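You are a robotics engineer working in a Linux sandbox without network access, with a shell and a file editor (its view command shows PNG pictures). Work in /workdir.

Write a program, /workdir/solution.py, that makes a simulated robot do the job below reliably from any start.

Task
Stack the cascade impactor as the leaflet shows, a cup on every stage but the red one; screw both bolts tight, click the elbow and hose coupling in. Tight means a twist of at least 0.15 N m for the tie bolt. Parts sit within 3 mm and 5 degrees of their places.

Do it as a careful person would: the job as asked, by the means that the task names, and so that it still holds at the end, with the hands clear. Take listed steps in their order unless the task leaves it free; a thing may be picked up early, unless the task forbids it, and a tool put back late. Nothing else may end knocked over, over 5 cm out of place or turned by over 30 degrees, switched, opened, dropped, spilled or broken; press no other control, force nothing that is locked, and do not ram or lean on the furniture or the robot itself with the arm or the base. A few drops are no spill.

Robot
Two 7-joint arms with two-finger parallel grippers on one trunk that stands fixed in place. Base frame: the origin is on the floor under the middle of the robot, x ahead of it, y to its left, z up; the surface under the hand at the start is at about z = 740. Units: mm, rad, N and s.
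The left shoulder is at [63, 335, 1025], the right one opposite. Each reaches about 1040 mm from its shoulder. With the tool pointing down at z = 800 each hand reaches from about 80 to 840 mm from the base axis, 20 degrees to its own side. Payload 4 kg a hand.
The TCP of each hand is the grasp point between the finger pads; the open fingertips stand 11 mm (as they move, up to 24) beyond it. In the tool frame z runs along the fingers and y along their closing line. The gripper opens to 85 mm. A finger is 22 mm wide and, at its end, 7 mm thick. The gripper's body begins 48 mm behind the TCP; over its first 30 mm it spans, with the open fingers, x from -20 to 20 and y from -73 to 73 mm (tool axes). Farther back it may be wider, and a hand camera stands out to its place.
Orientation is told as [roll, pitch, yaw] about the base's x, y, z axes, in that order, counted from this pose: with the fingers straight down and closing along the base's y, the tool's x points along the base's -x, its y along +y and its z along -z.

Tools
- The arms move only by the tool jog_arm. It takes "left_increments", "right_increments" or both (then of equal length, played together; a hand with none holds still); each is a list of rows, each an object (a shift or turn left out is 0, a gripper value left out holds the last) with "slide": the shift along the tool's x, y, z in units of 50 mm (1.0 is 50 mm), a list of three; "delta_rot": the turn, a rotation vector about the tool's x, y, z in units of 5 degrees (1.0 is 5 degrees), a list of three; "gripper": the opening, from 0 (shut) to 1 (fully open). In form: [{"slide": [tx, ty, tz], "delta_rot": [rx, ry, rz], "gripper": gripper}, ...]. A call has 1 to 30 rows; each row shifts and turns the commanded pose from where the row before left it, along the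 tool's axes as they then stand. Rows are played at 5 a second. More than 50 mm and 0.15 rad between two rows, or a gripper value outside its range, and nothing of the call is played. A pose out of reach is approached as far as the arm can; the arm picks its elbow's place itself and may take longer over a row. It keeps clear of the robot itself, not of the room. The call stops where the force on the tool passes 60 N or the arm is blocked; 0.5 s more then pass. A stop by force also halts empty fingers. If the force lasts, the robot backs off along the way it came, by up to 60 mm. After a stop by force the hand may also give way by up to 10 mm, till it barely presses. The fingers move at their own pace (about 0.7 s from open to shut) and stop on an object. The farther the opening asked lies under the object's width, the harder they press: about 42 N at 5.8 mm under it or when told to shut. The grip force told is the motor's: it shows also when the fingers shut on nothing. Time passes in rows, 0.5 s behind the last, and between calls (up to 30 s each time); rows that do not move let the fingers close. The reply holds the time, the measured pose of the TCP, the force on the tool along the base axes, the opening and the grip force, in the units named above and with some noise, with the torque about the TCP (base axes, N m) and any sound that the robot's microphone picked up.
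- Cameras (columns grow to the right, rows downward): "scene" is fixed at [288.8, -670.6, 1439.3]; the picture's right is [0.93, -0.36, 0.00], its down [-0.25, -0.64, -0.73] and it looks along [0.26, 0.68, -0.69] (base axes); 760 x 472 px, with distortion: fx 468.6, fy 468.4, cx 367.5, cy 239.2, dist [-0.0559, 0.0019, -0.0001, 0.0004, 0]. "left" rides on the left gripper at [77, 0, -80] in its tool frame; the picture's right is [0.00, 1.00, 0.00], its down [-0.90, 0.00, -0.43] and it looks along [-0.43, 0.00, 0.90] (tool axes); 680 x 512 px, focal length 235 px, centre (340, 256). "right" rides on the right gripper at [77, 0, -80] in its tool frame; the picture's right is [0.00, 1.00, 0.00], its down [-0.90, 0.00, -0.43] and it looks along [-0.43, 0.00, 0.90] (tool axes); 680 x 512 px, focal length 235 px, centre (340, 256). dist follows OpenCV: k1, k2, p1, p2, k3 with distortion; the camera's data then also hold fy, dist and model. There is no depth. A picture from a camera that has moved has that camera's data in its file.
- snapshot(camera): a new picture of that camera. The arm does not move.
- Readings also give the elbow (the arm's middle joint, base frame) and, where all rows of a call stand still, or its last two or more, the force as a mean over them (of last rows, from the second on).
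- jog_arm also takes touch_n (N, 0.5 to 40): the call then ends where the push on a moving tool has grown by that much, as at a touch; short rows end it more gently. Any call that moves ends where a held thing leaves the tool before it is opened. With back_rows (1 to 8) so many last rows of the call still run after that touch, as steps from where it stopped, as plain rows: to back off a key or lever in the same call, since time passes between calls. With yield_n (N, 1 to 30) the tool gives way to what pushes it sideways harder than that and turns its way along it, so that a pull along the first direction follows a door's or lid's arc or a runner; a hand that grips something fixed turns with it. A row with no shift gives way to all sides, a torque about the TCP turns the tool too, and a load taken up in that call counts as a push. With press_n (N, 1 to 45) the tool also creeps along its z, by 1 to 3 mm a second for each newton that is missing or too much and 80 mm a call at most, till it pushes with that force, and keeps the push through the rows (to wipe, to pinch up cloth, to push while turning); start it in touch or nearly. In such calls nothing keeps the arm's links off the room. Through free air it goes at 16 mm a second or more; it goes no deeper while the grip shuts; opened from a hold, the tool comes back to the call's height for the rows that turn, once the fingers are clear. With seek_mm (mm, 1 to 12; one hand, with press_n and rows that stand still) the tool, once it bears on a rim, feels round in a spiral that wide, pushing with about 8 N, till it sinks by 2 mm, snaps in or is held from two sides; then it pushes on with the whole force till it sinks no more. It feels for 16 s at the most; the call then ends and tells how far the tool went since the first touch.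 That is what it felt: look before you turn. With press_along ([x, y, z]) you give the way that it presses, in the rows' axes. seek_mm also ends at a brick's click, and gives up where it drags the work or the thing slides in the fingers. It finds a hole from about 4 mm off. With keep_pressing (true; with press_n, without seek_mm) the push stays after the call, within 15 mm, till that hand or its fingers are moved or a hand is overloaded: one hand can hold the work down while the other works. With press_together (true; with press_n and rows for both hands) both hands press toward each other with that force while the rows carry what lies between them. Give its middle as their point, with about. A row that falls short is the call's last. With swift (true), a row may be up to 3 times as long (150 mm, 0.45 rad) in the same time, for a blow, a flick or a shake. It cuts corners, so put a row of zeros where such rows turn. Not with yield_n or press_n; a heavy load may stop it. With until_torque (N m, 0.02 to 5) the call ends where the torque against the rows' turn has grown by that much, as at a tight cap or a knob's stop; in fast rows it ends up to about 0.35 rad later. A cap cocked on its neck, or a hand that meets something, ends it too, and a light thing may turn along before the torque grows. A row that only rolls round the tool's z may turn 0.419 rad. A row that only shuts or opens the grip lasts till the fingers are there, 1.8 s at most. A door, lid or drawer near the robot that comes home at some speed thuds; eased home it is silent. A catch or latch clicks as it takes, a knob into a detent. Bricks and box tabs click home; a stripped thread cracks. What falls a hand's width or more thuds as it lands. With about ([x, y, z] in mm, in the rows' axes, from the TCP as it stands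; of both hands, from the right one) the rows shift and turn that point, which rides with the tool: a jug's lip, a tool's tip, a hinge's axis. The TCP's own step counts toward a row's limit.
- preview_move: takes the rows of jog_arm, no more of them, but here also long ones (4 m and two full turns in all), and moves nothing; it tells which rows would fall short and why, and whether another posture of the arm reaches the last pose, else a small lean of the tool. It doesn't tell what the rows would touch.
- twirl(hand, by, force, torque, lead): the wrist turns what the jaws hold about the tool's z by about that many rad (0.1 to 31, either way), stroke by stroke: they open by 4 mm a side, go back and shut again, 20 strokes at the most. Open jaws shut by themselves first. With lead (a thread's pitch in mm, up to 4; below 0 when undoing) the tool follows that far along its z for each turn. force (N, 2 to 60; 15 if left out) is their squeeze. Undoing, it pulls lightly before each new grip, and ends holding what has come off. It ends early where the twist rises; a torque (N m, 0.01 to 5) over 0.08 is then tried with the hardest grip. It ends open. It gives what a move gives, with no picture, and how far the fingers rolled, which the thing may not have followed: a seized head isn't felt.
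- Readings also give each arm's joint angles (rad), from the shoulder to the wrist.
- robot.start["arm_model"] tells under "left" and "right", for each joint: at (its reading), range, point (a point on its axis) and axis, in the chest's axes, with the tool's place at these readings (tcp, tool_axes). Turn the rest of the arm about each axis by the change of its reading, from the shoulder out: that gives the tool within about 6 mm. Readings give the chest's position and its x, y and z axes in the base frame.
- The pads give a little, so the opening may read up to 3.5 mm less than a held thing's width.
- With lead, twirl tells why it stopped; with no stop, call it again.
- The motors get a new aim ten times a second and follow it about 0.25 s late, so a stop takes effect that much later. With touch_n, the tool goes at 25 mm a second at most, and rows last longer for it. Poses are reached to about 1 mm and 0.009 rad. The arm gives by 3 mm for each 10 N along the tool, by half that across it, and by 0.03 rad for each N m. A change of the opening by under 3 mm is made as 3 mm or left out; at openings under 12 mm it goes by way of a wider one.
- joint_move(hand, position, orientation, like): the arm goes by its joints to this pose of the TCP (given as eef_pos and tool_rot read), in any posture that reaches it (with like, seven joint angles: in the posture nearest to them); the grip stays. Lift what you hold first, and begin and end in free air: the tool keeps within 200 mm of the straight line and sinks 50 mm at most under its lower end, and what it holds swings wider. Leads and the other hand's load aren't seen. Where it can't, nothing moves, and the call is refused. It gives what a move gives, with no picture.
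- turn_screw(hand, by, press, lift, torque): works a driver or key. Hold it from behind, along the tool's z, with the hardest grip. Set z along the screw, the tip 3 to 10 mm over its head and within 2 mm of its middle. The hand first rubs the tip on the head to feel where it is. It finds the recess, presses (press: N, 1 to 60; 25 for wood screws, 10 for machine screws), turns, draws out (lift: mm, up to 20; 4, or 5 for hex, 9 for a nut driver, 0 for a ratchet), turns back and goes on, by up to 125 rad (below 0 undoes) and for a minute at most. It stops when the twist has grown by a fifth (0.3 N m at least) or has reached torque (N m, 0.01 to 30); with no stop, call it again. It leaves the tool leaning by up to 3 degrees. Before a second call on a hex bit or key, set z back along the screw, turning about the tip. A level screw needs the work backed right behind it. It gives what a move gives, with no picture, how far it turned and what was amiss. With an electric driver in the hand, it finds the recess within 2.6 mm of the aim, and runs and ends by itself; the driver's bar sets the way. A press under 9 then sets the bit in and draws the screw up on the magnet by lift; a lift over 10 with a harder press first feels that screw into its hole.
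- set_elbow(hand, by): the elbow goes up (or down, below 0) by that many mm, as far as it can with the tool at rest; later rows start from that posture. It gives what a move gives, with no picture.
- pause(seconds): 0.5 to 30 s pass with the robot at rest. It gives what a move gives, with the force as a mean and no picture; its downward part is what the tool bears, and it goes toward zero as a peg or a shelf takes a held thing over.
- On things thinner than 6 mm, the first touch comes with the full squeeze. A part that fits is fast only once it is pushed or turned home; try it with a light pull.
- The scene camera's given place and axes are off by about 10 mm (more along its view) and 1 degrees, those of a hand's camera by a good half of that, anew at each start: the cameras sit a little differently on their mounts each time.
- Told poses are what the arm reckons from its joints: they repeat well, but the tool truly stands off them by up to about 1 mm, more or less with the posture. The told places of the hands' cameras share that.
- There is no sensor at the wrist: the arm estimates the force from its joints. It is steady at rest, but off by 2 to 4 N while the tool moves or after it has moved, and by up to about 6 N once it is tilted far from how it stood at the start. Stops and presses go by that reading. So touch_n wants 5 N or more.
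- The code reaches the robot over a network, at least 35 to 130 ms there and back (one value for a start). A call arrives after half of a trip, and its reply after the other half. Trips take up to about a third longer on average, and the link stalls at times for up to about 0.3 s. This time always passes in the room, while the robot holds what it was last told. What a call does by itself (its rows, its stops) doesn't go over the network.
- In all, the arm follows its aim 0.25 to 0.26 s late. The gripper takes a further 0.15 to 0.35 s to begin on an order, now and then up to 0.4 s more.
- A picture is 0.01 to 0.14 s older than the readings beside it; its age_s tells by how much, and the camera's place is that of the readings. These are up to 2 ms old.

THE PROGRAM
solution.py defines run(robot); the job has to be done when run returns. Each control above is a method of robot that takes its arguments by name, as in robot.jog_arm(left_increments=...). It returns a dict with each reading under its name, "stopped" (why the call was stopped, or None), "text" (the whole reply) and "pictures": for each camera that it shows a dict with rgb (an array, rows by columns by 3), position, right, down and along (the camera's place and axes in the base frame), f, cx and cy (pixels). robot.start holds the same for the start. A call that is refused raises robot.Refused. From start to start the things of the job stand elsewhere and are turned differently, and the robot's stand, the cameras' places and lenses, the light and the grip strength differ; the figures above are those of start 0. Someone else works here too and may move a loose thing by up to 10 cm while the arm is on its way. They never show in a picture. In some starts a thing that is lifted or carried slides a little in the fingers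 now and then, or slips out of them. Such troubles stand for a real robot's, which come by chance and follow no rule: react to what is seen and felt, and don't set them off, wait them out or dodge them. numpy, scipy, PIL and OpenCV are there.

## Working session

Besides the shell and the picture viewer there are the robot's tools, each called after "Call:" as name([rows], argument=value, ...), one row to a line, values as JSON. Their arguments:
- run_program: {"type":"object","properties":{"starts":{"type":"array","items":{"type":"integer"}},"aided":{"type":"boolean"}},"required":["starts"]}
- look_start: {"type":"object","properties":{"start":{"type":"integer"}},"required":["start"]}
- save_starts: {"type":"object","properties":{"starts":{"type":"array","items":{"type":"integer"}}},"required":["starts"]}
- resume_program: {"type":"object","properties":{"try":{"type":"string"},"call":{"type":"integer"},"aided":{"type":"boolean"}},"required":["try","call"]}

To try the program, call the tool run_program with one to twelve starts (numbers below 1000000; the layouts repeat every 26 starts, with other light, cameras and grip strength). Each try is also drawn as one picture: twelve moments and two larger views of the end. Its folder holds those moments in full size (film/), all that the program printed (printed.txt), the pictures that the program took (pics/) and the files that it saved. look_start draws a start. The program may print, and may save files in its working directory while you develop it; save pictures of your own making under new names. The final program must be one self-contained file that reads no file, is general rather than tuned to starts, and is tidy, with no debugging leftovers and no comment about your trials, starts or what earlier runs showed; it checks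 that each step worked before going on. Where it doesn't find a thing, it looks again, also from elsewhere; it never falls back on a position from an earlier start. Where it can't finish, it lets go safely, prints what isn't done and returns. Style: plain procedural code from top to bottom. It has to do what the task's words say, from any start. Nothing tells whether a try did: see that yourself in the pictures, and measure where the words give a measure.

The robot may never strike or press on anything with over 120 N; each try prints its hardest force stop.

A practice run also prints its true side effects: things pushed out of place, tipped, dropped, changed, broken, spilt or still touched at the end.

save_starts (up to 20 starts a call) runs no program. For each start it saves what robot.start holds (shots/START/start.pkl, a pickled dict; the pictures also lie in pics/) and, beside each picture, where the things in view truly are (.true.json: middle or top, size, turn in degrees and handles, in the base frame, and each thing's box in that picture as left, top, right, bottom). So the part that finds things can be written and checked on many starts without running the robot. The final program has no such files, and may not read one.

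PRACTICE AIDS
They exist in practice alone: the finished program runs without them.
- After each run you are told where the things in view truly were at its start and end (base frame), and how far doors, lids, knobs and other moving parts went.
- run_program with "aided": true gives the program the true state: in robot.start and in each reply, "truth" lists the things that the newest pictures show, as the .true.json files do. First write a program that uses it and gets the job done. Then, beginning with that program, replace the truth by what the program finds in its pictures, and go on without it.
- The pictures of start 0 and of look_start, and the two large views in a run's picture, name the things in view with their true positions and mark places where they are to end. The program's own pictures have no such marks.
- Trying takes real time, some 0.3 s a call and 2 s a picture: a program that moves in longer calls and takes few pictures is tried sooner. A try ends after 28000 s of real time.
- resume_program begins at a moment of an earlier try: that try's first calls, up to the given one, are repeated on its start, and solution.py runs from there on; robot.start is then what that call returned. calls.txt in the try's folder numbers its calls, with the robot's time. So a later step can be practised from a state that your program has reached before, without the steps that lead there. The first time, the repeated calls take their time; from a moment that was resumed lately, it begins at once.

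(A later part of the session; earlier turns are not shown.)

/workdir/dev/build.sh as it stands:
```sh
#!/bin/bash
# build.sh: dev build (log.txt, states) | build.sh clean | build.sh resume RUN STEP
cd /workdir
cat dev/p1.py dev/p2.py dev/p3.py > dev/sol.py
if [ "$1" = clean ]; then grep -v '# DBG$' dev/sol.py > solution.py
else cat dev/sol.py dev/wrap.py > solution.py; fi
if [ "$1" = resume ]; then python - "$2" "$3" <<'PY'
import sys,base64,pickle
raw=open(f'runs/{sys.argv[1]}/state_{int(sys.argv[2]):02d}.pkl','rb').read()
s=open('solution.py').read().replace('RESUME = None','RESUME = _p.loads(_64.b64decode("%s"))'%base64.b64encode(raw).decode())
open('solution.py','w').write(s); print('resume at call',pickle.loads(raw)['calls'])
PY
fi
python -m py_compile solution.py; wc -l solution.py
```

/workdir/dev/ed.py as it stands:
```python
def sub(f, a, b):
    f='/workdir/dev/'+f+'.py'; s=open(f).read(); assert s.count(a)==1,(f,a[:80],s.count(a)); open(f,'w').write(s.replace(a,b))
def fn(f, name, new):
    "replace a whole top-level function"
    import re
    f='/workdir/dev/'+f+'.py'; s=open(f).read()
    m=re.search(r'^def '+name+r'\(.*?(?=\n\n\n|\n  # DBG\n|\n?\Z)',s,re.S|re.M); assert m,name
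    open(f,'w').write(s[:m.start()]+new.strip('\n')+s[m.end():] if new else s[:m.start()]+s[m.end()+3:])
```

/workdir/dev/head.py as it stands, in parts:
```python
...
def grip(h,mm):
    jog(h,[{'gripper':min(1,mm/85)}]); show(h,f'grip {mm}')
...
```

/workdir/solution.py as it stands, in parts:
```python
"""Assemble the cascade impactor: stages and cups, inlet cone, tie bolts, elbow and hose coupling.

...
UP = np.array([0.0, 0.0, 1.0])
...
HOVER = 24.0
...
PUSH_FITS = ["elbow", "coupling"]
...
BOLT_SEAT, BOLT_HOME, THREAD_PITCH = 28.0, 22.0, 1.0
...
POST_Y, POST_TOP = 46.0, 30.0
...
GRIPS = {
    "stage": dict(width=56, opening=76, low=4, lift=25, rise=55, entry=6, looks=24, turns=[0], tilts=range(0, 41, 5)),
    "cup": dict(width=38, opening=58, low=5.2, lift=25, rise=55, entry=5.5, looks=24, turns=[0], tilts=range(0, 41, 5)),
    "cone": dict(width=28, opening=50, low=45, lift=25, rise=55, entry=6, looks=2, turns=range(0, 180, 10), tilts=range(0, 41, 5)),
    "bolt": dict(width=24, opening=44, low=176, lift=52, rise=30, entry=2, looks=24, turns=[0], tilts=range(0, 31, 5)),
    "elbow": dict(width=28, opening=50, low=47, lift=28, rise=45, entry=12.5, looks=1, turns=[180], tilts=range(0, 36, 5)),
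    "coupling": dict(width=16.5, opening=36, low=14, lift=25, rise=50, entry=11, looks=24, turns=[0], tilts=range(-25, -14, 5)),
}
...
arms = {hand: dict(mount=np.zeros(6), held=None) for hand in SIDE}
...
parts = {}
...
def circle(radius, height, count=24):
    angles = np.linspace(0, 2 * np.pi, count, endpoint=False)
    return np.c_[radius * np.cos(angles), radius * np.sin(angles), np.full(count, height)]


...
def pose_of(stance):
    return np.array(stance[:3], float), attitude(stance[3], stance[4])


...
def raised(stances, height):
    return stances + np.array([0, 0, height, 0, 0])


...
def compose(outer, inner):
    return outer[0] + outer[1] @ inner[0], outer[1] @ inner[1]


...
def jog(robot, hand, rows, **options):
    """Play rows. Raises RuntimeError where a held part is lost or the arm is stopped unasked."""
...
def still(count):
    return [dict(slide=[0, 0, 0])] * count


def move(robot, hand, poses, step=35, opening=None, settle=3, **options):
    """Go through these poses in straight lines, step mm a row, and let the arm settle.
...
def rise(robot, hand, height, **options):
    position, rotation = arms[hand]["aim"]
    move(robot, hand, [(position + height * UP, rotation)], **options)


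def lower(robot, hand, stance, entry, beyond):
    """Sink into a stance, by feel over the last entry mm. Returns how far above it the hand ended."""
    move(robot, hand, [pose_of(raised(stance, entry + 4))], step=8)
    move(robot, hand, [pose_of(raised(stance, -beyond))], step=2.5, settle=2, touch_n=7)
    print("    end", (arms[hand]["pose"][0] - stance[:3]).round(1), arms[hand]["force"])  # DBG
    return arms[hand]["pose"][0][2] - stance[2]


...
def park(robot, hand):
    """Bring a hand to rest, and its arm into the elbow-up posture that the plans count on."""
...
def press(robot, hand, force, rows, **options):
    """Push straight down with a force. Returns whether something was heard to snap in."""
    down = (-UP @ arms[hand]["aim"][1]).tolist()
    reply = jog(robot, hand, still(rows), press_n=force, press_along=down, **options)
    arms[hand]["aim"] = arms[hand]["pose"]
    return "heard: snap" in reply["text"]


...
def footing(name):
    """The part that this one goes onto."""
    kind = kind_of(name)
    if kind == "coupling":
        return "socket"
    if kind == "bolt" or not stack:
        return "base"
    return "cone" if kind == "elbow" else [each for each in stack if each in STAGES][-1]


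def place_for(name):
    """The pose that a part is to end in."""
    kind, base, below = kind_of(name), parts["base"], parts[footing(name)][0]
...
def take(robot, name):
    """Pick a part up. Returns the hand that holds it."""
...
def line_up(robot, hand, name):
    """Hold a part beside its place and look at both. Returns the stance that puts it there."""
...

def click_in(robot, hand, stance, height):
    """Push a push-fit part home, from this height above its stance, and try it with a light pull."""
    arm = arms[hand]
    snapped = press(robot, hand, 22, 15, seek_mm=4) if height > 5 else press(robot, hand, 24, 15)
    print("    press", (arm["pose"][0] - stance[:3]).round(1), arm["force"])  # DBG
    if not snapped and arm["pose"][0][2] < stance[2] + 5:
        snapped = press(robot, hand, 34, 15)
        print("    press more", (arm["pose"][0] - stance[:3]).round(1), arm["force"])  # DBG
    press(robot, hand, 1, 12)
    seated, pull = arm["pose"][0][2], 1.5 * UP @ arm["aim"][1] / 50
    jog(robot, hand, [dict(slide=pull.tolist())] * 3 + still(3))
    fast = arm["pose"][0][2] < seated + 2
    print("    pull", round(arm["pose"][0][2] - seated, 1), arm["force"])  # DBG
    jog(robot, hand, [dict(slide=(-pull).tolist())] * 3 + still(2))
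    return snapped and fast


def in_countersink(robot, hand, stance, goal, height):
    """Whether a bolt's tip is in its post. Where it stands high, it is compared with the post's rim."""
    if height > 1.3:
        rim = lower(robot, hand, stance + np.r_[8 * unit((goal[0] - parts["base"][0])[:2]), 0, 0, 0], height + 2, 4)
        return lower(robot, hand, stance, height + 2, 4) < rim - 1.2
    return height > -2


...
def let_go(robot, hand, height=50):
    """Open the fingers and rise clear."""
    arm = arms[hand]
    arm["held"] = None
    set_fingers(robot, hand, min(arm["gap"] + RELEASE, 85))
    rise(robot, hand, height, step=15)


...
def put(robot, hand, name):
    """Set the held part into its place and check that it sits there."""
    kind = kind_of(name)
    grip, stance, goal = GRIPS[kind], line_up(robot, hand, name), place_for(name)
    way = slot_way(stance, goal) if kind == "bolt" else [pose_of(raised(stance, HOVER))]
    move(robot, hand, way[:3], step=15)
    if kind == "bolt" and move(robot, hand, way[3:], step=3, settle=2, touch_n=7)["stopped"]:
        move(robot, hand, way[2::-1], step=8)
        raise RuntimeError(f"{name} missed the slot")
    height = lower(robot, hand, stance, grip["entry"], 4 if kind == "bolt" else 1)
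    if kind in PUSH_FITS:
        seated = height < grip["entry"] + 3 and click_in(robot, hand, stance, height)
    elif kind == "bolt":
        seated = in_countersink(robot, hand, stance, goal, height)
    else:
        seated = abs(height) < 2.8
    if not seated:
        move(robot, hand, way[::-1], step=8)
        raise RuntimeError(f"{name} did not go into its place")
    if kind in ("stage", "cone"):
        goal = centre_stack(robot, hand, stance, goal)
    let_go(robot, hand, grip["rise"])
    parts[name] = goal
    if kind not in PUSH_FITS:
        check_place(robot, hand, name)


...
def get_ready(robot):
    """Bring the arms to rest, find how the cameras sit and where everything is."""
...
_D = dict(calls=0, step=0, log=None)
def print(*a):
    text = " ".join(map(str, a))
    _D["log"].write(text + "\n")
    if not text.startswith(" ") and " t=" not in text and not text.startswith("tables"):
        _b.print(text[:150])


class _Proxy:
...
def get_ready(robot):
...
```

View /workdir/view/a.png

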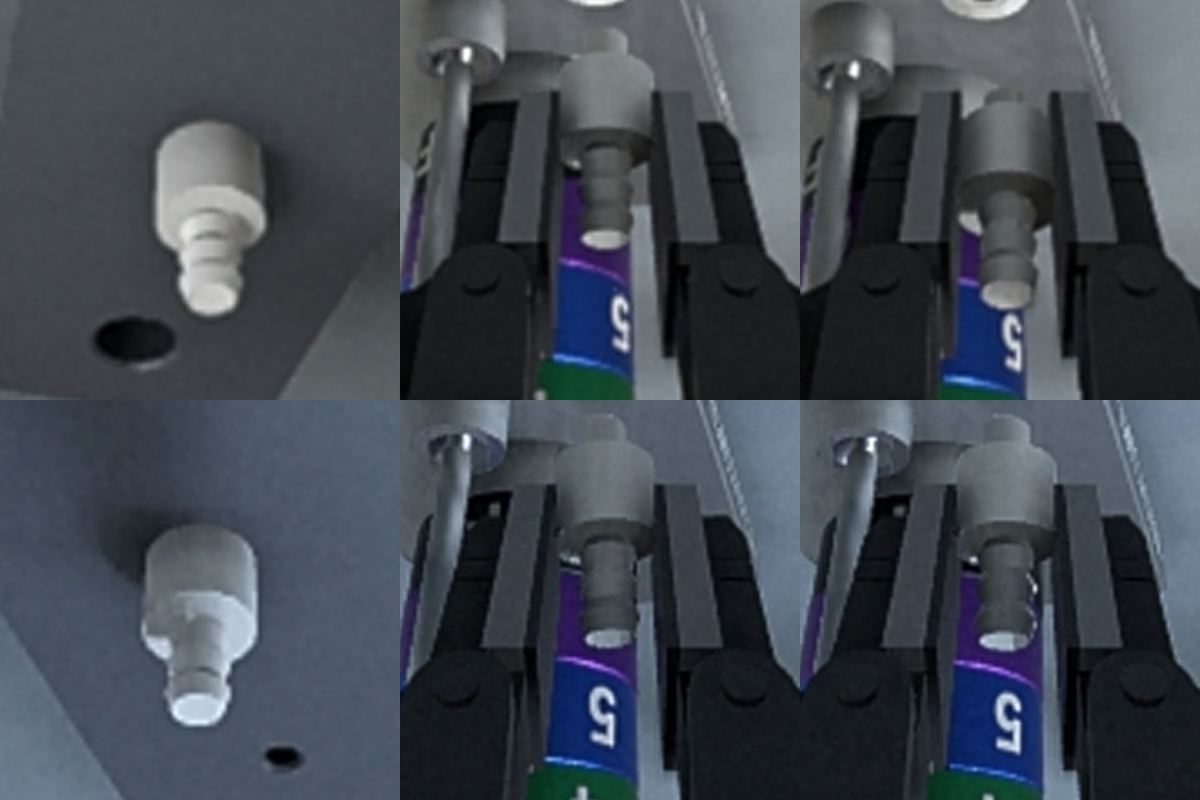

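```bash
cd /workdir; for s in 31 32 34 35 36 37 41; do grep -A1 -h 'touch$' runs/021_start$s/log.txt >/dev/null; awk '/== step [0-9]+ (elbow|coupling)/{f=1; print $4} f' runs/021_start$s/log.txt | grep 'elbow$\|coupling$\|^    end.*\|press\|pull\|snap' | sed 's/stopped in row .. *(.* hand)://; s/; the commanded.*measured one//' | awk -v s=$s '{ if (match($0,/\[[0-9]+\] jog/)) {c=substr($1,2,length($1)-2); cmd="sed -n " c-1 "," c "p runs/021_start" s "/calls.txt | cut -d\" \" -f2 | tr \"\\n\" \" \""; cmd | getline t; close(cmd); split(t,a," "); printf "  dur %.1f %s", a[2]-a[1], substr($0,20,12)} else printf " %s", $0 } END{print ""}' | sed 's/  */ /g; s/ coupling/\n   coupling/' | cut -c1-260; done
cat > dev/probe.py <<'EOF'


def run(robot):
    np.set_printoptions(suppress=True, legacy="1.25", linewidth=200)
    _D.update(log=open("log.txt", "w", buffering=1), t0=_t.time())
    try:
        _probe(_Proxy(robot))
    except Exception:
        print(_tb.format_exc()); _b.print(_tb.format_exc()[-500:])


def _probe(robot):
    get_ready(robot)
    name = "coupling"
    hand = take(robot, name); arm = arms[hand]
    stance = line_up(robot, hand, name)
    move(robot, hand, [pose_of(raised(stance, HOVER))], step=15)
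    for axis in (0, 1):
        out = []
        for d in (0, -1, 1, -2, 2, -3, 3, -5, 5):
            s = stance.copy(); s[axis] += d
            h = lower(robot, hand, s, 11, -3)
            out.append((d, round(arm["pose"][0][axis] - stance[axis], 1), round(h, 1)))
            rise(robot, hand, 8, step=4, settle=0)
        print("P", "xy"[axis], sorted(out))
    move(robot, hand, [pose_of(raised(stance, 14))], step=4)
    out = []
    for z in np.arange(12, -9, -1.5):
        arm["aim0"] = arm["aim"]
        reply = jog(robot, hand, [dict(slide=(-1.5 * UP @ arm["aim"][1] / 50).tolist())] + still(4))
        out.append((round(arm["pose"][0][2] - stance[2], 1), round(arm["force"][2]), "snap" * ("snap" in reply["text"])))
        if arm["force"][2] > 24: break
    print("F", out)
    print("  ", (arm["pose"][0] - stance[:3]).round(1))
    out = []
    for z in range(16):
        reply = jog(robot, hand, [dict(slide=(1.5 * UP @ arm["aim"][1] / 50).tolist())] + still(4))
        out.append((round(arm["pose"][0][2] - stance[2], 1), round(arm["force"][2]), "pop" * ("pop" in reply["text"])))
    print("U", out)
EOF
dev/build.sh; cat dev/probe.py >> solution.py; sed -i 's/_b.print(text\[:150\])/_b.print(text[:400])/' solution.py
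```

```text
 elbow end [ 0.4 -0.3 0. ] [-2.8 -0.1 3.1] end [ 0.6 -0.1 1.5] [-1.9 -2. 4.2] dur 3.6 ['heard: sna press [ 1.3 -0. 0.1] [-5.4 -4.1 22.9] pull 0.4 [-0.3 -1.8 -3.8]
   coupling end [-2.1 -0.4 0.2] [-1.7 -1. 2.1] end [-0.9 0.3 8.7] [-3. -0.7 2. ] dur 7.0 it sank and press [ 1.2 -0.2 -0. ] [-1.7 -1.2 1.3] pull 2.1 [-1.4 -0.2 -6.9] end [-0. -0.5 8.1] [-2.8 -1.7 4.5] dur 6.9 it sank and press [ 0.6 4.4 -0.9] [-1.8 -2.8 1. ] p
 elbow end [-0.3 -0.3 0.8] [-0.7 0.6 1.6] end [ 0.2 -0. 1.8] [-1.6 0.7 4.3] dur 3.6 ['heard: sna press [ 1.6 -0. -7.5] [-2.2 0.2 19.8] pull 0.8 [ 1.1 0.4 -4.7]
   coupling end [-1.9 0.2 0.4] [ 0.3 -0.5 0.8] end [0.9 0.2 8.7] [1.7 0.3 1.1] dur 3.7 it sank and press [ 0.9 0.2 -1.1] [ 1. 0.7 -0.2] pull 1.7 [ 1.3 0.5 -8.2]
 elbow end [-0.4 -0. 0.4] [-1.1 1. 0.5] end [0.4 0.2 1.5] [-0.5 -0.8 1.6] dur 3.6 ['heard: sna press [ 1.1 -0.2 -0.3] [-2.6 -0.6 23.9] pull 0.2 [ 2.6 1.3 -4.2]
   coupling end [-1.6 0.1 -0.5] [-1.4 0.8 2.2] end [-1. 0.1 7.5] [-0.8 0.4 1.4] dur 5.4 it sank and press [-0.7 -0. 0. ] [0.6 0.6 0.6] pull 0.1 [ 2.2 1.5 -6.5]
 elbow end [ 0.1 0.4 -0.2] [1.1 0.9 0.5] end [0. 0.1 1.7] [1.9 0.7 2.7] dur 3.6 ['heard: sna press [ 1.2 0.1 -0.9] [-1.2 -1.4 22.5] pull 0.7 [ 3.9 0.4 -4.4]
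   coupling end [-0.3 -0.1 -0.3] [1.5 2. 0.1] end [ 0.7 -0.7 8.5] [ 0. -0.7 2.3] dur 7.0 it sank and press [ 0.6 -0.6 0.7] [ 0.3 0.4 -1. ] pull 0.1 [ 0.9 -0.1 -8.3]
 elbow end [ 0.8 -0.4 -0.2] [-0.1 -0.1 0.2] end [ 0.4 -0.1 1.6] [-1. -1.1 2.9] dur 3.6 ['heard: sna press [ 2.3 -0.2 -17. ] [-2.2 -2.5 17.5] pull 0.9 [-0.9 -1.6 -6.4]
   coupling end [-1.4 -0.1 0.2] [ 0. -2.8 -0.1] end [0.2 0.5 6.6] [-0.9 -1. 1.8] press [-0.1 -0.3 0.1] [-1.4 -6.6 9.4] dur 3.5 ['heard: sna press more [ 0.4 1.1 -6.1] [-8.2 -9.4 33.3] pull 0.2 [ 5.3 -1.3 -6.7]
 elbow end [1. 0.2 0.3] [-0.5 0.4 0.7] end [0.2 0. 1.8] [-0.3 0.8 3.2] dur 3.6 ['heard: sna press [ 1.2 0.1 -0. ] [-1.6 0.6 23.2] pull 0.8 [ 1.7 1.7 -5.1]
   coupling end [-1.7 0.1 0.2] [ 0.4 -0.5 0. ] end [ 0.2 -0.4 4.5] [ 0.3 -0.4 -1.3] dur 3.7 ['heard: sna press [ 0.7 0.7 -1.2] [-7.9 -1.9 24.7] pull 0.1 [ 3.7 4.5 -5.8]
 elbow end [1.4 0.1 0.1] [-0.5 0.6 1.4] end [0.4 0.1 1.7] [ 0.5 -0.6 4.1] dur 3.6 ['heard: sna press [1.1 0.3 0. ] [-2.7 -2.4 22.7] pull 0.3 [ 4.2 0.7 -5.5]
   coupling end [-1.3 0.3 -0.2] [-2.8 0.7 1.4] end [-0.9 0.2 7.9] [-1. 0.6 2.4] dur 5.2 it sank and press [-0.2 0. 0.4] [0.3 0.7 2.2] pull 2.2 [ 0.3 0.9 -6.8] end [-0.4 0.3 8.7] [0.7 0.1 1.6] dur 3.7 it sank and press [ 0.6 1.9 -0.6] [-0.3 0.7 3.8] pull 2.9 [-
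1361 solution.py
```

Call:
run_program(starts=[40,41], aided=true)

```text
start 40: the program ran to its end; ended at 209 s after 120 calls; force stops 0; side effects: ci barb is still touched; picture: runs/026_start40/film.png
truly, at the start (base frame, mm): black filter stage middle [547.0, 235.0, 753.0], turned -22.0 degrees; collection cup middle [545.0, -156.0, 746.0], turned 109.0 degrees; purple jet stage middle [802.0, 263.0, 753.0], turned -61.0 degrees; collection cup middle [822.0, -203.0, 746.0], turned 113.0 degrees; blue jet stage middle [638.0, 381.0, 753.0], turned -159.0 degrees; collection cup middle [473.0, -87.0, 746.0], turned 46.0 degrees; green jet stage middle [772.0, -49.0, 753.0], turned 94.0 degrees; collection cup middle [651.0, -320.0, 746.0], turned -110.0 degrees; yellow jet stage middle [523.0, -6.0, 753.0], turned -109.0 degrees; collection cup middle [617.0, -191.0, 746.0], turned -56.0 degrees; orange jet stage middle [532.0, 362.0, 753.0], turned 117.0 degrees; collection cup middle [553.0, -318.0, 746.0], turned 108.0 degrees; red jet stage middle [511.0, 101.0, 753.0], turned -158.0 degrees; inlet cone middle [668.0, 138.0, 769.0], turned 158.0 degrees; tie bolt middle [726.0, -145.0, 838.0], turned -89.0 degrees; tie bolt middle [727.0, -205.0, 838.0], turned -89.0 degrees
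truly, at the end (base frame, mm): black filter stage middle [547.0, 235.0, 753.0], turned -22.0 degrees; collection cup middle [545.0, -156.0, 746.0], turned 109.0 degrees; purple jet stage middle [802.0, 263.0, 753.0], turned -61.0 degrees; collection cup middle [822.0, -203.0, 746.0], turned 113.0 degrees; blue jet stage middle [638.0, 381.0, 753.0], turned -159.0 degrees; collection cup middle [473.0, -87.0, 746.0], turned 46.0 degrees; green jet stage middle [772.0, -49.0, 753.0], turned 94.0 degrees; collection cup middle [651.0, -320.0, 746.0], turned -110.0 degrees; yellow jet stage middle [523.0, -6.0, 753.0], turned -109.0 degrees; collection cup middle [617.0, -191.0, 746.0], turned -56.0 degrees; orange jet stage middle [532.0, 362.0, 753.0], turned 117.0 degrees; collection cup middle [553.0, -318.0, 746.0], turned 108.0 degrees; red jet stage middle [511.0, 101.0, 753.0], turned -158.0 degrees; inlet cone middle [668.0, 138.0, 769.0], turned 158.0 degrees; tie bolt middle [726.0, -145.0, 838.0], turned -89.0 degrees; tie bolt middle [727.0, -205.0, 838.0], turned -89.0 degrees
P x [(-5, -4.3, 8.5), (-3, -2.1, 8.5), (-2, -0.9, 8.6), (-1, -0.2, 8.5), (0, 0.1, 8.6), (1, 1.8, 8.5), (2, 2.8, 8.6), (3, 3.2, 8.5), (5, 5.1, 8.4)]
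P y [(-5, -4.8, 8.5), (-3, -2.6, 8.4), (-2, -1.8, 8.3), (-1, -0.9, 8.3), (0, 0.2, 8.4), (1, 1.4, 8.2), (2, 2.2, 8.3), (3, 3.1, 8.4), (5, 5.4, 8.2)]
F [(12.7, 2, ''), (10.9, 3, ''), (9.9, 3, ''), (8.2, 4, ''), (8.2, 7, ''), (8.2, 8, ''), (8.1, 11, ''), (8.1, 14, ''), (8.1, 16, ''), (8.1, 18, ''), (8.0, 19, ''), (7.0, 21, ''), (6.4, 21, ''), (5.3, 22, '')]
U [(5.3, 19, ''), (5.3, 18, ''), (5.3, 15, ''), (5.3, 13, ''), (5.3, 10, ''), (5.3, 9, ''), (5.3, 6, ''), (5.3, 6, ''), (6.4, 3, ''), (7.3, 2, ''), (9.4, 2, ''), (10.2, 1, ''), (12.4, 0, ''), (13.5, 0, ''), (15.6, 0, ''), (16.7, 0, '')]

start 41: the program ran to its end; ended at 217 s after 120 calls; force stops 0; side effects: ci barb is still touched; picture: runs/026_start41/film.png
truly, at the start (base frame, mm): black filter stage middle [521.0, -36.0, 753.0], turned -31.0 degrees; collection cup middle [507.0, -124.0, 746.0], turned -148.0 degrees; purple jet stage middle [552.0, 146.0, 753.0], turned 86.0 degrees; collection cup middle [543.0, -420.0, 746.0], turned -80.0 degrees; blue jet stage middle [578.0, 326.0, 753.0], turned -32.0 degrees; collection cup middle [471.0, -225.0, 746.0], turned 75.0 degrees; green jet stage middle [660.0, 212.0, 753.0], turned 5.0 degrees; collection cup middle [795.0, -58.0, 746.0], turned -155.0 degrees; yellow jet stage middle [522.0, 55.0, 753.0], turned 173.0 degrees; collection cup middle [569.0, -237.0, 746.0], turned 156.0 degrees; orange jet stage middle [465.0, 184.0, 753.0], turned 85.0 degrees; collection cup middle [559.0, -329.0, 746.0], turned 166.0 degrees; red jet stage middle [610.0, 480.0, 753.0], turned 58.0 degrees; inlet cone middle [679.0, 336.0, 769.0], turned -90.0 degrees; tie bolt middle [683.0, -158.0, 838.0], turned -73.0 degrees; tie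 bolt middle [701.0, -215.0, 838.0], turned -73.0 degrees
truly, at the end (base frame, mm): black filter stage middle [521.0, -36.0, 753.0], turned -31.0 degrees; collection cup middle [507.0, -124.0, 746.0], turned -148.0 degrees; purple jet stage middle [552.0, 146.0, 753.0], turned 86.0 degrees; blue jet stage middle [578.0, 326.0, 753.0], turned -32.0 degrees; collection cup middle [471.0, -225.0, 746.0], turned 75.0 degrees; green jet stage middle [660.0, 212.0, 753.0], turned 5.0 degrees; collection cup middle [795.0, -58.0, 746.0], turned -155.0 degrees; yellow jet stage middle [522.0, 55.0, 753.0], turned 173.0 degrees; collection cup middle [569.0, -237.0, 746.0], turned 156.0 degrees; orange jet stage middle [465.0, 184.0, 753.0], turned 85.0 degrees; collection cup middle [559.0, -329.0, 746.0], turned 166.0 degrees; red jet stage middle [610.0, 480.0, 753.0], turned 58.0 degrees; inlet cone middle [679.0, 336.0, 769.0], turned -90.0 degrees; tie bolt middle [683.0, -158.0, 838.0], turned -73.0 degrees; tie bolt middle [701.0, -215.0, 838.0], turned -73.0 degrees; throat elbow middle [723.0, -324.0, 808.0], turned -73.0 degrees
P x [(-5, -1.1, 7.9), (-3, -0.5, 8.0), (-2, -0.4, 8.1), (-1, 0.2, 8.1), (0, -0.2, 8.2), (1, 2.6, 9.8), (2, 3.9, 9.9), (3, 5.1, 9.8), (5, 8.0, 9.6)]
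P y [(-5, -6.6, 9.5), (-3, -3.5, 9.5), (-2, -2.8, 9.6), (-1, -1.1, 9.5), (0, 0.0, 9.7), (1, 0.6, 8.9), (2, 1.1, 7.6), (3, 1.4, 7.7), (5, 3.6, 9.0)]
F [(13.0, 1, ''), (10.8, 2, ''), (9.8, 2, ''), (8.8, 4, ''), (8.5, 6, ''), (8.5, 7, ''), (7.9, 8, ''), (6.8, 8, ''), (6.4, 10, ''), (5.2, 11, ''), (4.9, 13, ''), (4.8, 14, ''), (4.4, 16, ''), (4.2, 17, '')]
U [(4.2, 16, ''), (4.2, 14, ''), (4.2, 11, ''), (4.2, 10, ''), (4.2, 7, ''), (4.2, 6, ''), (4.5, 3, ''), (5.2, 2, ''), (5.7, 0, ''), (8.7, 2, ''), (9.6, 1, ''), (10.7, 0, ''), (12.7, 0, ''), (14.4, 0, ''), (15.1, 0, ''), (17.2, 0, '')]
```

```bash
cd /workdir; for s in 1 2 3 4 12 13 19 22; do echo -n "$s: "; awk '/== step [0-9]+ elbow/{f=1} /== step [0-9]+ coupling/{f=0} f' runs/019_start$s/log.txt | grep 'elbow t=\|press\|pull\|snap' | sed 's/.*heard/heard/; s/elbow t=.*cost//' | tr '\n' ' ' | sed 's/  */ /g' | cut -c1-200; echo; done; grep -v '     err' runs/026_start40/log.txt | sed -n '/coupling t=/,+9p' | cut -c1-200;  grep -v '     err' runs/026_start41/log.txt | sed -n '/coupling t=/,+9p' | cut -c1-200; grep -h 'twirl' runs/019_start19/log.txt | head -8 | cut -c1-200
```

```text
1: 
2:  1.9 at [ 706. -318. 846.] [-5. 20.] heard: snap'] press 24 [ 1. 0.1 -0.2] [-3.5 -2.5 23.1] pull 0.5 [ 3.9 -0.2 -2.7] 

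3:  1.5 at [ 718. -368. 845.] [ 3. 15.] heard: snap'] press 24 [ 2. -0.1 -14.2] [-1.1 -2.3 17.1] pull 1.1 [ 2.3 0.3 -4. ] 

4:  1.7 at [ 719. -402. 846.] [16. 20.] heard: snap'] press 24 [ 1.6 0.1 -7.3] [-0.3 -1.2 20.9] pull 0.2 [ 1.9 1.4 -8.4] 

12:  1.2 at [ 727. -395. 845.] [10. 10.] heard: snap'] press 24 [0.8 0. 0.4] [ 0.4 -0.6 23.3] pull 0.4 [ 2.6 0.6 -10.1] 

13:  4.1 at [ 717. -241. 846.] [ 9. 25.] heard: snap'] press 24 [ 1. -0. -0.5] [-3.5 -3.8 23.5] pull 0.2 [ 3.7 -1.1 -4.8] 

19:  1.0 at [ 643. -371. 845.] [-14. 10.] heard: snap'] press 24 [ 2.2 -0. -10.5] [-0.3 -1.8 19.8] pull 1.1 [ 1.4 -0.7 -6.6] 

22:  1.9 at [ 745. -325. 846.] [17. 20.] heard: snap'] press 24 [ 1.1 0.1 -0.3] [-2. -2.7 23.1] pull 0.4 [ 4.1 0.3 -4. ] 

coupling t=44.2 right cost 16.7 at [ 729. -264.  815.] [-89. -15.]
    [28] pic right gap 
    sight coupling r=0.45 moved [-1.3  3.   0. ] yaw 0.0 
    end [-0.3  0.5 -0.1] [-0.7  1.3  0.3]
    gap 16.7 q [ 0.06  1.09  0.25  0.83 -0.5   1.29 -1.34]
  put cost 7.3 at [614. -87. 797.] [-75. -15.]
    [34] pic right gap 
    load steady r=0.36 n=71 [0.  0.3 1.9] [0. 0. 0.] 
    load slid* r=0.53 n=76 [ 3.8  0.5 -0.1] [-0.  -0.7 -0. ] 
    sight socket r=0.59 moved [-1.3  1.6  0. ] yaw 0.0 
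coupling t=43.3 right cost 17.4 at [ 718. -272.  815.] [-88. -15.]
    [28] pic right gap 
    sight coupling r=0.62 moved [0.  1.6 0. ] yaw -0.0 
    end [ 0.4  0.3 -0.7] [-0.9  0.   1.6]
    gap 16.4 q [ 0.06  1.07  0.26  0.88 -0.52  1.27 -1.29]
  put cost 9.1 at [613. -37. 796.] [-105.  -15.]
    [34] pic right gap 
    load steady* r=0.32 n=68 [0.  0.  0.8] [0. 0. 0.] 
    load slid r=0.41 n=68 [2.6 0.1 0. ] [ 0.  -2.3  0. ] 
    sight socket r=0.61 moved [-0.3  0.5  0. ] yaw -0.0 
    twirl 15.533 6 None [ 0.8 -0.3 -2.2] [ 0.9 -1.1  1. ] [0.25, -0.04, 0.03] [ 0.57  1.01  0.44  0.52 -0.37  1.67 -2.85] [[650.0, -24.0, 858.0], [650.0, -116.0, 861.0]]
    twirl 15.533 6 None [ 1.2 -0.1 -3.1] [1.8 0.5 0.2] [0.18, 0.1, 0.13] [ 0.55  1.01  0.35  0.5  -0.3   1.67 -2.7 ] [[650.0, -24.0, 856.0], [650.0, -116.0, 861.0]]
    [304] twirl the twist at the wrist rose to the torque asked for 
    twirl 6.493 5 the twist at the wrist rose to the torque asked for [ 0.8 -0.2 -3.3] [2.4 0.7 0.5] [-0.06, 0.11, 0.02] [ 0.46  1.02 -0.04  0.46  0.03  1.68 -0.01] [[650.0, -24.0, 855.0], [650.0, -11
    [306] twirl the twist at the wrist rose to the torque asked for 
    twirl 0.0 2 the twist at the wrist rose to the torque asked for [ 0.8 -0.2 -3.1] [1.7 0.5 0.4] [0.0, 0.07, 0.09] [ 0.47  1.02 -0.04  0.46  0.03  1.68 -0.01] [[650.0, -24.0, 855.0], [650.0, -116.0,
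    twirl 15.533 6 None [ 0.3 -0.1 -0.7] [ 1.   0.  -0.2] [-0.01, 0.05, -0.03] [ 0.54  0.86  0.52  0.85 -0.4   1.5  -2.76] [[650.0, -24.0, 855.0], [650.0, -116.0, 858.0]]
    twirl 12.566 5 None [-0.3 -0.4 -2. ] [ 0.4 -0.1 -0.5] [-0.05, -0.13, 0.05] [ 0.55  0.86  0.52  0.86 -0.39  1.49 -2.77] [[650.0, -24.0, 855.0], [650.0, -116.0, 856.0]]
```

```bash
cd /workdir; sed -n '/sight socket/,$p' runs/026_start41/log.txt | grep -v '^    \[' | sed 's/  */ /g' | awk 'NR>2 && NR<46' | paste - - - - | cut -c1-200; grep -m1 -o 'the force on the tool changed.*' runs/026_start41/log.txt; grep -rh -m1 -o 'the commanded pose now lies.\{0,200\}' runs/0*/printed.txt | sort | uniq | head -2
```

```text
 err [-1.1 0.2 -0. ] [ 1. -2. -4.] 	 err [-0.1 -0. -0. ] [ 1. -2. -4.] touch	 end [-0.2 0. 8.2] [ 0.3 -0.1 2.6]	 err [ 0.4 -0.1 -0.5] [ 1. -2. -4.] 
 err [ 0.4 -0.5 -0.6] [ 1. -2. -4.] 	 err [ 1.2 -0.1 -0. ] [ 3. -4. -5.] touch	 end [ 1.2 -0.2 8.1] [-0.2 -0.1 3.8]	 err [ 0.5 -0.2 -0.8] [ 3. -5. -3.] 
 err [ 0.7 -0.2 -0.3] [ 3. -5. -4.] 	 err [ 1.5 -0.1 -0. ] [ 3. -5. -4.] touch	 end [ 1.6 -0.1 9.8] [-0.7 -0.7 1.7]	 err [ 0.8 -0.2 0.6] [ 3. -4. -3.] 
 err [ 0.9 -0.4 0.4] [ 3. -4. -3.] 	 err [ 1.5 -0.4 -0. ] [ 5. -8. -4.] touch	 end [ 1.6 -0.4 8.1] [0.6 0.7 2.1]	 err [ 1.8 0.1 -0.7] [ 5. -8. -4.] 
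 err [ 1.5 -0.3 -0.4] [ 5. -8. -4.] 	 err [ 1.7 -0.2 -0.1] [ 6. -12. -5.] touch	 end [ 1.9 -0.2 9.9] [ 0.3 -0.8 1.7]	 err [ 1.8 -0.1 0.6] [ 8. -12. -5.] 
 err [ 2.1 -0.4 -0.3] [ 6. -12. -5.] 	 err [ 2.3 -0.3 -0.1] [ 7. -16. -6.] touch	 end [ 2.5 -0.3 8. ] [-1.1 -1.3 3.4]	 err [ 1.8 0. -0.3] [ 7. -16. -6.] 
 err [ 2. -0.2 0.1] [ 7. -16. -6.] 	 err [ 1.8 -0.3 -0.1] [ 7. -16. -6.] touch	 end [ 2.1 -0.3 9.8] [ 0.6 -0.2 2.7]	 err [ 1.8 -0.1 -0.2] [ 7. -16. -6.] 
 err [ 1.7 -0.4 -0.5] [ 7. -16. -6.] 	 err [ 3.7 -0.2 -0.1] [ 6. -19. -7.] touch	 end [ 3.9 -0.2 7.9] [ 0.1 -0.9 2.9]	 err [ 3.2 -0.5 -0. ] [ 4. -18. -7.] 
 err [ 3.8 -0.6 -0.2] [ 4. -18. -7.] 	 err [ 2.5 0.5 -0.2] [ 4. -18. -7.] touch	 end [3. 0.4 9.6] [-0.9 -1. 1.2]	 err [2.7 0.4 0.1] [ 4. -18. -7.] 
P x [(-5, -1.1, 7.9), (-3, -0.5, 8.0), (-2, -0.4, 8.1), (-1, 0.2, 8.1), (0, -0.2, 8.2), (1, 2.6, 9.8), (2, 3.9, 9.9), (3, 5.1, 9.8), (5, 8.0, 9.6)]	 err [ 2.8 0.1 -0.3] [ 4. -18. -7.] 	 err [ 2.4 -0. 
 err [2.3 0.1 0.2] [ 6. -19. -7.] 	 err [2.1 0. 0.2] [ 4. -18. -7.] 	 err [ 2. -0.1 -0.1] [ 4. -18. -7.] touch	
the force on the tool changed by as much as was asked; the commanded pose now lies on the row's line, as far along as the tool go 
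the commanded pose now lies on the row's line, as far along as the tool got"]
```

```bash
cd /workdir; python - <<'EOF'
import sys; sys.path.insert(0,'dev')
from ed import *
sub('p1','''"coupling": dict(width=16.5, opening=36, low=14, lift=25, rise=50, entry=11,''','''"coupling": dict(width=9, opening=30, low=26, lift=25, rise=45, entry=11,''')
fn('p3','click_in','''
def tap(robot, hand, stance, offset):
    """How far above its stance the coupling comes to bear when it is set down with this offset."""
    height = lower(robot, hand, stance + np.r_[offset, 0, 0], GRIPS["coupling"]["entry"], -4)
    arms[hand]["aim"] = arms[hand]["pose"]
    return height


def find_mouth(robot, hand, stance):
    """Tap the coupling's tip on the socket's rim and then round the mouth. Returns whether it sank in."""
    rim = tap(robot, hand, stance, -5.5 * parts["base"][1][:, 0])
    offsets = np.r_[np.zeros((1, 3)), circle(2.2, 0, 6), circle(4, 0, 10)]
    return any(tap(robot, hand, stance, offset) < rim - 1.1 for offset in offsets)


def click_in(robot, hand, stance):
    """Push a part home from the mouth of its place, try it with a light pull, and push it home again."""
    arm = arms[hand]
    snapped = press(robot, hand, 22, 15) or press(robot, hand, 32, 15)
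    print("    press", (arm["pose"][0] - stance[:3]).round(1), arm["force"])  # DBG
    press(robot, hand, 1, 12)
    seated, pull = arm["pose"][0][2], 1.5 * UP @ arm["aim"][1] / 50
    popped = "heard: pop" in jog(robot, hand, [dict(slide=pull.tolist())] * 3 + still(3))["text"]
    fast = snapped and not popped and arm["pose"][0][2] < seated + 3.6
    print("    pull", round(arm["pose"][0][2] - seated, 1), arm["force"])  # DBG
    jog(robot, hand, [dict(slide=(-pull).tolist())] * 3)
    press(robot, hand, 10, 6)
    press(robot, hand, 1, 6)
    print("    rest", (arm["pose"][0] - stance[:3]).round(1), arm["force"])  # DBG
    return fast
''')
sub('p3','''    height = lower(robot, hand, stance, grip["entry"], 4 if kind == "bolt" else 1)
    if kind in PUSH_FITS:
        seated = height < grip["entry"] + 3 and click_in(robot, hand, stance, height)
    elif kind == "bolt":
        seated = in_countersink(robot, hand, stance, goal, height)
    else:
        seated = abs(height) < 2.8
''','''    if kind == "coupling":
        seated = find_mouth(robot, hand, stance) and click_in(robot, hand, stance)
    elif kind == "elbow":
        seated = lower(robot, hand, stance, grip["entry"], 1) < 6 and click_in(robot, hand, stance)
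    elif kind == "bolt":
        seated = in_countersink(robot, hand, stance, goal)
    else:
        seated = abs(lower(robot, hand, stance, grip["entry"], 1)) < 2.8
''')
sub('p3','''def in_countersink(robot, hand, stance, goal, height):
    """Whether a bolt's tip is in its post. Where it stands high, it is compared with the post's rim."""
''','''def in_countersink(robot, hand, stance, goal):
    """Lower a bolt and tell whether its tip is in the post. Where it stands high, compare it with the post's rim."""
    height = lower(robot, hand, stance, GRIPS["bolt"]["entry"], 4)
''')
EOF
cat > dev/probe.py <<'EOF'


def run(robot):
    np.set_printoptions(suppress=True, legacy="1.25", linewidth=200)
    _D.update(log=open("log.txt", "w", buffering=1), t0=_t.time())
    try:
        _probe(_Proxy(robot))
    except Exception:
        print(_tb.format_exc()); _b.print(_tb.format_exc()[-500:])


def _probe(robot):
    get_ready(robot)
    name = "coupling"
    for g in ("bolt 1", "bolt 2", "elbow"): pass
    for k, nm in enumerate(("bolt 1", "bolt 2")):
        parts["bolt ghost %d" % k] = compose(parts["base"], (np.array([0, POST_Y * (1 - 2 * k), BOLT_HOME]), np.eye(3)))
    hand = take(robot, name); arm = arms[hand]
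    rng = np.random.default_rng(int(parts["black"][0][0]))
    global tap
    _tap = tap; taps = []
    def tap(*a):
        h = _tap(*a); taps.append(round(h, 1)); return h
    for k in range(5):
        stance = line_up(robot, hand, name)
        off = np.r_[rng.uniform(-2.5, 2.5, 2), 0, 0, 0] * (k > 0)
        move(robot, hand, [pose_of(raised(stance + off, HOVER))], step=15)
        taps.clear()
        found = find_mouth(robot, hand, stance + off)
        at = (arm["pose"][0] - stance[:3]).round(1)
        ok = found and click_in(robot, hand, stance)
        print("T", off[:2].round(1), taps, at[:2], ok, (arm["pose"][0] - stance[:3]).round(1), arm["gap"])
        if k == 4: break
        rise(robot, hand, 25, step=4)
    let_go(robot, hand); park(robot, hand)
EOF
dev/build.sh; cat dev/probe.py >> solution.py; sed -i 's/_b.print(text\[:150\])/_b.print(text[:400])/' solution.py
```

```text
1377 solution.py
```

Call:
run_program(starts=[40,36,19,3], aided=true)

```text
start 40: the program ran to its end; ended at 399 s after 209 calls; force stops 0; side effects: none; picture: runs/027_start40/film.png
truly, at the start (base frame, mm): black filter stage middle [547.0, 235.0, 753.0], turned -22.0 degrees; collection cup middle [545.0, -156.0, 746.0], turned 109.0 degrees; purple jet stage middle [802.0, 263.0, 753.0], turned -61.0 degrees; collection cup middle [822.0, -203.0, 746.0], turned 113.0 degrees; blue jet stage middle [638.0, 381.0, 753.0], turned -159.0 degrees; collection cup middle [473.0, -87.0, 746.0], turned 46.0 degrees; green jet stage middle [772.0, -49.0, 753.0], turned 94.0 degrees; collection cup middle [651.0, -320.0, 746.0], turned -110.0 degrees; yellow jet stage middle [523.0, -6.0, 753.0], turned -109.0 degrees; collection cup middle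 [617.0, -191.0, 746.0], turned -56.0 degrees; orange jet stage middle [532.0, 362.0, 753.0], turned 117.0 degrees; collection cup middle [553.0, -318.0, 746.0], turned 108.0 degrees; red jet stage middle [511.0, 101.0, 753.0], turned -158.0 degrees; inlet cone middle [668.0, 138.0, 769.0], turned 158.0 degrees; tie bolt middle [726.0, -145.0, 838.0], turned -89.0 degrees; tie bolt middle [727.0, -205.0, 838.0], turned -89.0 degrees
truly, at the end (base frame, mm): black filter stage middle [547.0, 235.0, 753.0], turned -22.0 degrees; collection cup middle [545.0, -156.0, 746.0], turned 109.0 degrees; purple jet stage middle [802.0, 263.0, 753.0], turned -61.0 degrees; collection cup middle [822.0, -203.0, 746.0], turned 113.0 degrees; blue jet stage middle [638.0, 381.0, 753.0], turned -159.0 degrees; collection cup middle [473.0, -87.0, 746.0], turned 46.0 degrees; green jet stage middle [772.0, -49.0, 753.0], turned 94.0 degrees; collection cup middle [651.0, -320.0, 746.0], turned -110.0 degrees; yellow jet stage middle [523.0, -6.0, 753.0], turned -109.0 degrees; collection cup middle [617.0, -191.0, 746.0], turned -56.0 degrees; orange jet stage middle [532.0, 362.0, 753.0], turned 117.0 degrees; collection cup middle [553.0, -318.0, 746.0], turned 108.0 degrees; red jet stage middle [511.0, 101.0, 753.0], turned -158.0 degrees; inlet cone middle [668.0, 138.0, 769.0], turned 158.0 degrees; tie bolt middle [726.0, -145.0, 838.0], turned -89.0 degrees; tie bolt middle [727.0, -205.0, 838.0], turned -89.0 degrees
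T [-0.  0.] [8.2, 8.1, 8.0, 7.9, 6.3] [0.1 2.8] True [-0.   2.6 -3. ] 8.4
T [ 2.5 -0.1] [5.9, 5.8, 5.9, 5.9, 5.9, 5.8, 5.7, 5.9, 5.7, 5.8, 5.6, 3.8] [0.8 4.6] True [ 0.3  5.4 -3.8] 8.4
T [ 1.9 -1.7] [5.8, 5.9, 5.7, 5.9, 5.9, 6.0, 5.8, 5.8, 5.9, 6.0, 5.9, 5.7, 5.9, 5.8, 5.8, 5.6, 5.6, 5.7] [ 5.8 -4. ] False [ 5.8 -4.   5.7] 8.0
T [ 0.8 -2.2] [5.9, 5.6, 5.8, 5.8, 6.0, 5.7, 5.8, 5.7, 5.7, 5.7, 5.8, 5.6, 5.6, 5.6, 5.7, 5.6, 5.7, 5.4] [ 3.4 -4.9] False [ 3.4 -4.9  5.4] 8.0
T [ 0.6 -0.7] [6.2, 6.0, 6.1, 6.0, 6.2, 6.1, 8.2, 8.2, 8.0, 8.2, 7.5, 6.6, 8.3, 8.4, 8.0, 8.0, 8.1, 8.0] [ 4. -3.] False [ 4. -3.  8.] 8.0

start 36: the program ran to its end; ended at 236 s after 117 calls; force stops 0; side effects: none; picture: runs/027_start36/film.png
truly, at the start (base frame, mm): black filter stage middle [496.0, 174.0, 753.0], turned -150.0 degrees; collection cup middle [535.0, 51.0, 746.0], turned 17.0 degrees; purple jet stage middle [650.0, 123.0, 753.0], turned 81.0 degrees; collection cup middle [524.0, -189.0, 746.0], turned -54.0 degrees; blue jet stage middle [613.0, 210.0, 753.0], turned 118.0 degrees; collection cup middle [581.0, -457.0, 746.0], turned -158.0 degrees; green jet stage middle [456.0, 56.0, 753.0], turned 52.0 degrees; collection cup middle [555.0, -99.0, 746.0], turned -65.0 degrees; yellow jet stage middle [784.0, 94.0, 753.0], turned -133.0 degrees; collection cup middle [466.0, -116.0, 746.0], turned -147.0 degrees; orange jet stage middle [604.0, 384.0, 753.0], turned 178.0 degrees; collection cup middle [499.0, -19.0, 746.0], turned -3.0 degrees; red jet stage middle [762.0, -109.0, 753.0], turned 30.0 degrees; inlet cone middle [725.0, 271.0, 769.0], turned 108.0 degrees; tie bolt middle [713.0, -213.0, 838.0], turned -123.0 degrees; tie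 bolt middle [680.0, -263.0, 838.0], turned -123.0 degrees
truly, at the end (base frame, mm): black filter stage middle [496.0, 174.0, 753.0], turned -150.0 degrees; collection cup middle [535.0, 51.0, 746.0], turned 17.0 degrees; purple jet stage middle [650.0, 123.0, 753.0], turned 81.0 degrees; collection cup middle [524.0, -189.0, 746.0], turned -54.0 degrees; blue jet stage middle [613.0, 210.0, 753.0], turned 118.0 degrees; collection cup middle [581.0, -457.0, 746.0], turned -158.0 degrees; green jet stage middle [456.0, 56.0, 753.0], turned 52.0 degrees; collection cup middle [612.0, -150.0, 746.0], turned -69.0 degrees; yellow jet stage middle [784.0, 94.0, 753.0], turned -133.0 degrees; collection cup middle [466.0, -116.0, 746.0], turned -147.0 degrees; orange jet stage middle [604.0, 384.0, 753.0], turned 178.0 degrees; collection cup middle [499.0, -19.0, 746.0], turned -3.0 degrees; red jet stage middle [762.0, -109.0, 753.0], turned 30.0 degrees; inlet cone middle [725.0, 271.0, 769.0], turned 108.0 degrees; tie bolt middle [713.0, -213.0, 838.0], turned -123.0 degrees; tie bolt middle [680.0, -263.0, 838.0], turned -123.0 degrees
T [0. 0.] [8.3, 6.4] [0.2 0.1] True [ 0.7  1.5 -2. ] 9.0
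T [0.7 0.4] [7.5, 6.1] [0.5 1. ] True [ 0.9  1.6 -1.5] 9.0
T [-0.2  0.2] [7.6, 6.1] [0.  0.7] True [ 0.   1.1 -1.5] 8.6
T [-2.5 -0.1] [8.0, 7.5, 6.4] [-0.2 -0.5] True [-0.3  0.7 -1.3] 8.2
T [-1.4  1.9] [8.2, 7.6, 8.0, 7.9, 7.9, 7.9, 6.3] [-0.9  0.5] True [-0.5  0.9 -0.9] 8.2

start 19: the program ran to its end; ended at 211 s after 105 calls; force stops 0; side effects: none; picture: runs/027_start19/film.png
truly, at the start (base frame, mm): black filter stage middle [537.0, 238.0, 753.0], turned 3.0 degrees; collection cup middle [564.0, -527.0, 746.0], turned -162.0 degrees; purple jet stage middle [779.0, -72.0, 753.0], turned 145.0 degrees; collection cup middle [789.0, -212.0, 746.0], turned -25.0 degrees; blue jet stage middle [519.0, 350.0, 753.0], turned -139.0 degrees; collection cup middle [536.0, -306.0, 746.0], turned -137.0 degrees; green jet stage middle [582.0, 114.0, 753.0], turned -110.0 degrees; collection cup middle [515.0, -201.0, 746.0], turned -165.0 degrees; yellow jet stage middle [481.0, -106.0, 753.0], turned 129.0 degrees; collection cup middle [504.0, 84.0, 746.0], turned -96.0 degrees; orange jet stage middle [760.0, 287.0, 753.0], turned -58.0 degrees; collection cup middle [874.0, -374.0, 746.0], turned 69.0 degrees; red jet stage middle [650.0, 276.0, 753.0], turned 141.0 degrees; inlet cone middle [718.0, 132.0, 769.0], turned -26.0 degrees; tie bolt middle [687.0, -207.0, 838.0], turned -104.0 degrees; tie bolt middle [672.0, -265.0, 838.0], turned -104.0 degrees
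truly, at the end (base frame, mm): black filter stage middle [537.0, 238.0, 753.0], turned 3.0 degrees; collection cup middle [564.0, -527.0, 746.0], turned -162.0 degrees; purple jet stage middle [779.0, -72.0, 753.0], turned 145.0 degrees; collection cup middle [789.0, -212.0, 746.0], turned -25.0 degrees; blue jet stage middle [519.0, 350.0, 753.0], turned -139.0 degrees; collection cup middle [536.0, -306.0, 746.0], turned -137.0 degrees; green jet stage middle [582.0, 114.0, 753.0], turned -110.0 degrees; collection cup middle [515.0, -201.0, 746.0], turned -165.0 degrees; yellow jet stage middle [481.0, -106.0, 753.0], turned 129.0 degrees; collection cup middle [504.0, 84.0, 746.0], turned -96.0 degrees; orange jet stage middle [760.0, 287.0, 753.0], turned -58.0 degrees; collection cup middle [874.0, -374.0, 746.0], turned 69.0 degrees; red jet stage middle [650.0, 276.0, 753.0], turned 141.0 degrees; inlet cone middle [718.0, 132.0, 769.0], turned -26.0 degrees; tie bolt middle [687.0, -207.0, 838.0], turned -104.0 degrees; tie bolt middle [672.0, -265.0, 838.0], turned -104.0 degrees
T [-0.  0.] [9.2, 7.6] [0.1 0.6] True [ 1.1  1.5 -0.5] 8.8
T [-0.9  0.1] [8.7, 7.6] [-0.3  0.4] True [-0.1  0.7 -0.7] 8.0
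T [ 1.3 -0.3] [8.8, 6.4] [0.9 0.4] True [ 1.   0.7 -0.7] 8.0
T [-1.8 -0.1] [8.4, 6.6] [-0.5  0.4] True [-0.   0.6 -0.8] 8.0
T [-1.  -0.7] [8.9, 6.6] [-0.3 -0.4] True [-0.1  0.1 -0.3] 8.0

start 3: the program ran to its end; ended at 322 s after 165 calls; force stops 0; side effects: none; picture: runs/027_start3/film.png
truly, at the start (base frame, mm): black filter stage middle [559.0, 135.0, 753.0], turned 60.0 degrees; collection cup middle [548.0, -171.0, 746.0], turned 38.0 degrees; purple jet stage middle [464.0, 69.0, 753.0], turned -116.0 degrees; collection cup middle [479.0, -335.0, 746.0], turned -164.0 degrees; blue jet stage middle [429.0, 232.0, 753.0], turned -29.0 degrees; collection cup middle [460.0, -236.0, 746.0], turned 87.0 degrees; green jet stage middle [790.0, -8.0, 753.0], turned 36.0 degrees; collection cup middle [621.0, -142.0, 746.0], turned 165.0 degrees; yellow jet stage middle [508.0, -42.0, 753.0], turned -142.0 degrees; collection cup middle [771.0, -85.0, 746.0], turned 2.0 degrees; orange jet stage middle [805.0, 263.0, 753.0], turned 99.0 degrees; collection cup middle [552.0, -325.0, 746.0], turned -17.0 degrees; red jet stage middle [657.0, 215.0, 753.0], turned -156.0 degrees; inlet cone middle [794.0, 122.0, 769.0], turned -64.0 degrees; tie bolt middle [713.0, -199.0, 838.0], turned -87.0 degrees; tie bolt middle [716.0, -258.0, 838.0], turned -87.0 degrees
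truly, at the end (base frame, mm): black filter stage middle [559.0, 135.0, 753.0], turned 60.0 degrees; collection cup middle [548.0, -171.0, 746.0], turned 38.0 degrees; purple jet stage middle [464.0, 69.0, 753.0], turned -116.0 degrees; collection cup middle [479.0, -335.0, 746.0], turned -164.0 degrees; blue jet stage middle [429.0, 232.0, 753.0], turned -29.0 degrees; collection cup middle [460.0, -236.0, 746.0], turned 87.0 degrees; green jet stage middle [790.0, -8.0, 753.0], turned 36.0 degrees; collection cup middle [621.0, -142.0, 746.0], turned 165.0 degrees; yellow jet stage middle [508.0, -42.0, 753.0], turned -142.0 degrees; collection cup middle [771.0, -85.0, 746.0], turned 2.0 degrees; orange jet stage middle [805.0, 263.0, 753.0], turned 99.0 degrees; collection cup middle [552.0, -325.0, 746.0], turned -17.0 degrees; red jet stage middle [657.0, 215.0, 753.0], turned -156.0 degrees; inlet cone middle [794.0, 122.0, 769.0], turned -64.0 degrees; tie bolt middle [713.0, -199.0, 838.0], turned -87.0 degrees; tie bolt middle [716.0, -258.0, 838.0], turned -87.0 degrees
T [0. 0.] [7.8, 7.6, 7.5, 6.4] [0.6 2.6] True [ 1.1  3.1 -2.3] 8.7
T [1.7 0.5] [7.7, 7.8, 7.9, 7.7, 7.6, 6.6] [0.2 1.2] True [ 0.1  1.7 -1.9] 8.4
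T [2.4 1.7] [8.1, 7.4, 8.1, 8.0, 7.2, 7.8, 8.2, 8.2, 8.2, 8.1, 8.0, 8.0, 7.2, 6.3] [-0.4  2.5] True [-0.9  2.4 -1. ] 8.4
T [ 0.8 -0.1] [8.3, 8.3, 8.1, 8.4, 6.4] [0.3 2.4] True [ 0.2  2.7 -0.6] 8.4
T [-1.6 -2. ] [8.0, 8.1, 8.1, 8.2, 8.1, 8.1, 8.2, 8.2, 8.0, 7.2, 6.3] [0.2 1.5] True [ 0.2  2.4 -0.7] 8.4
```

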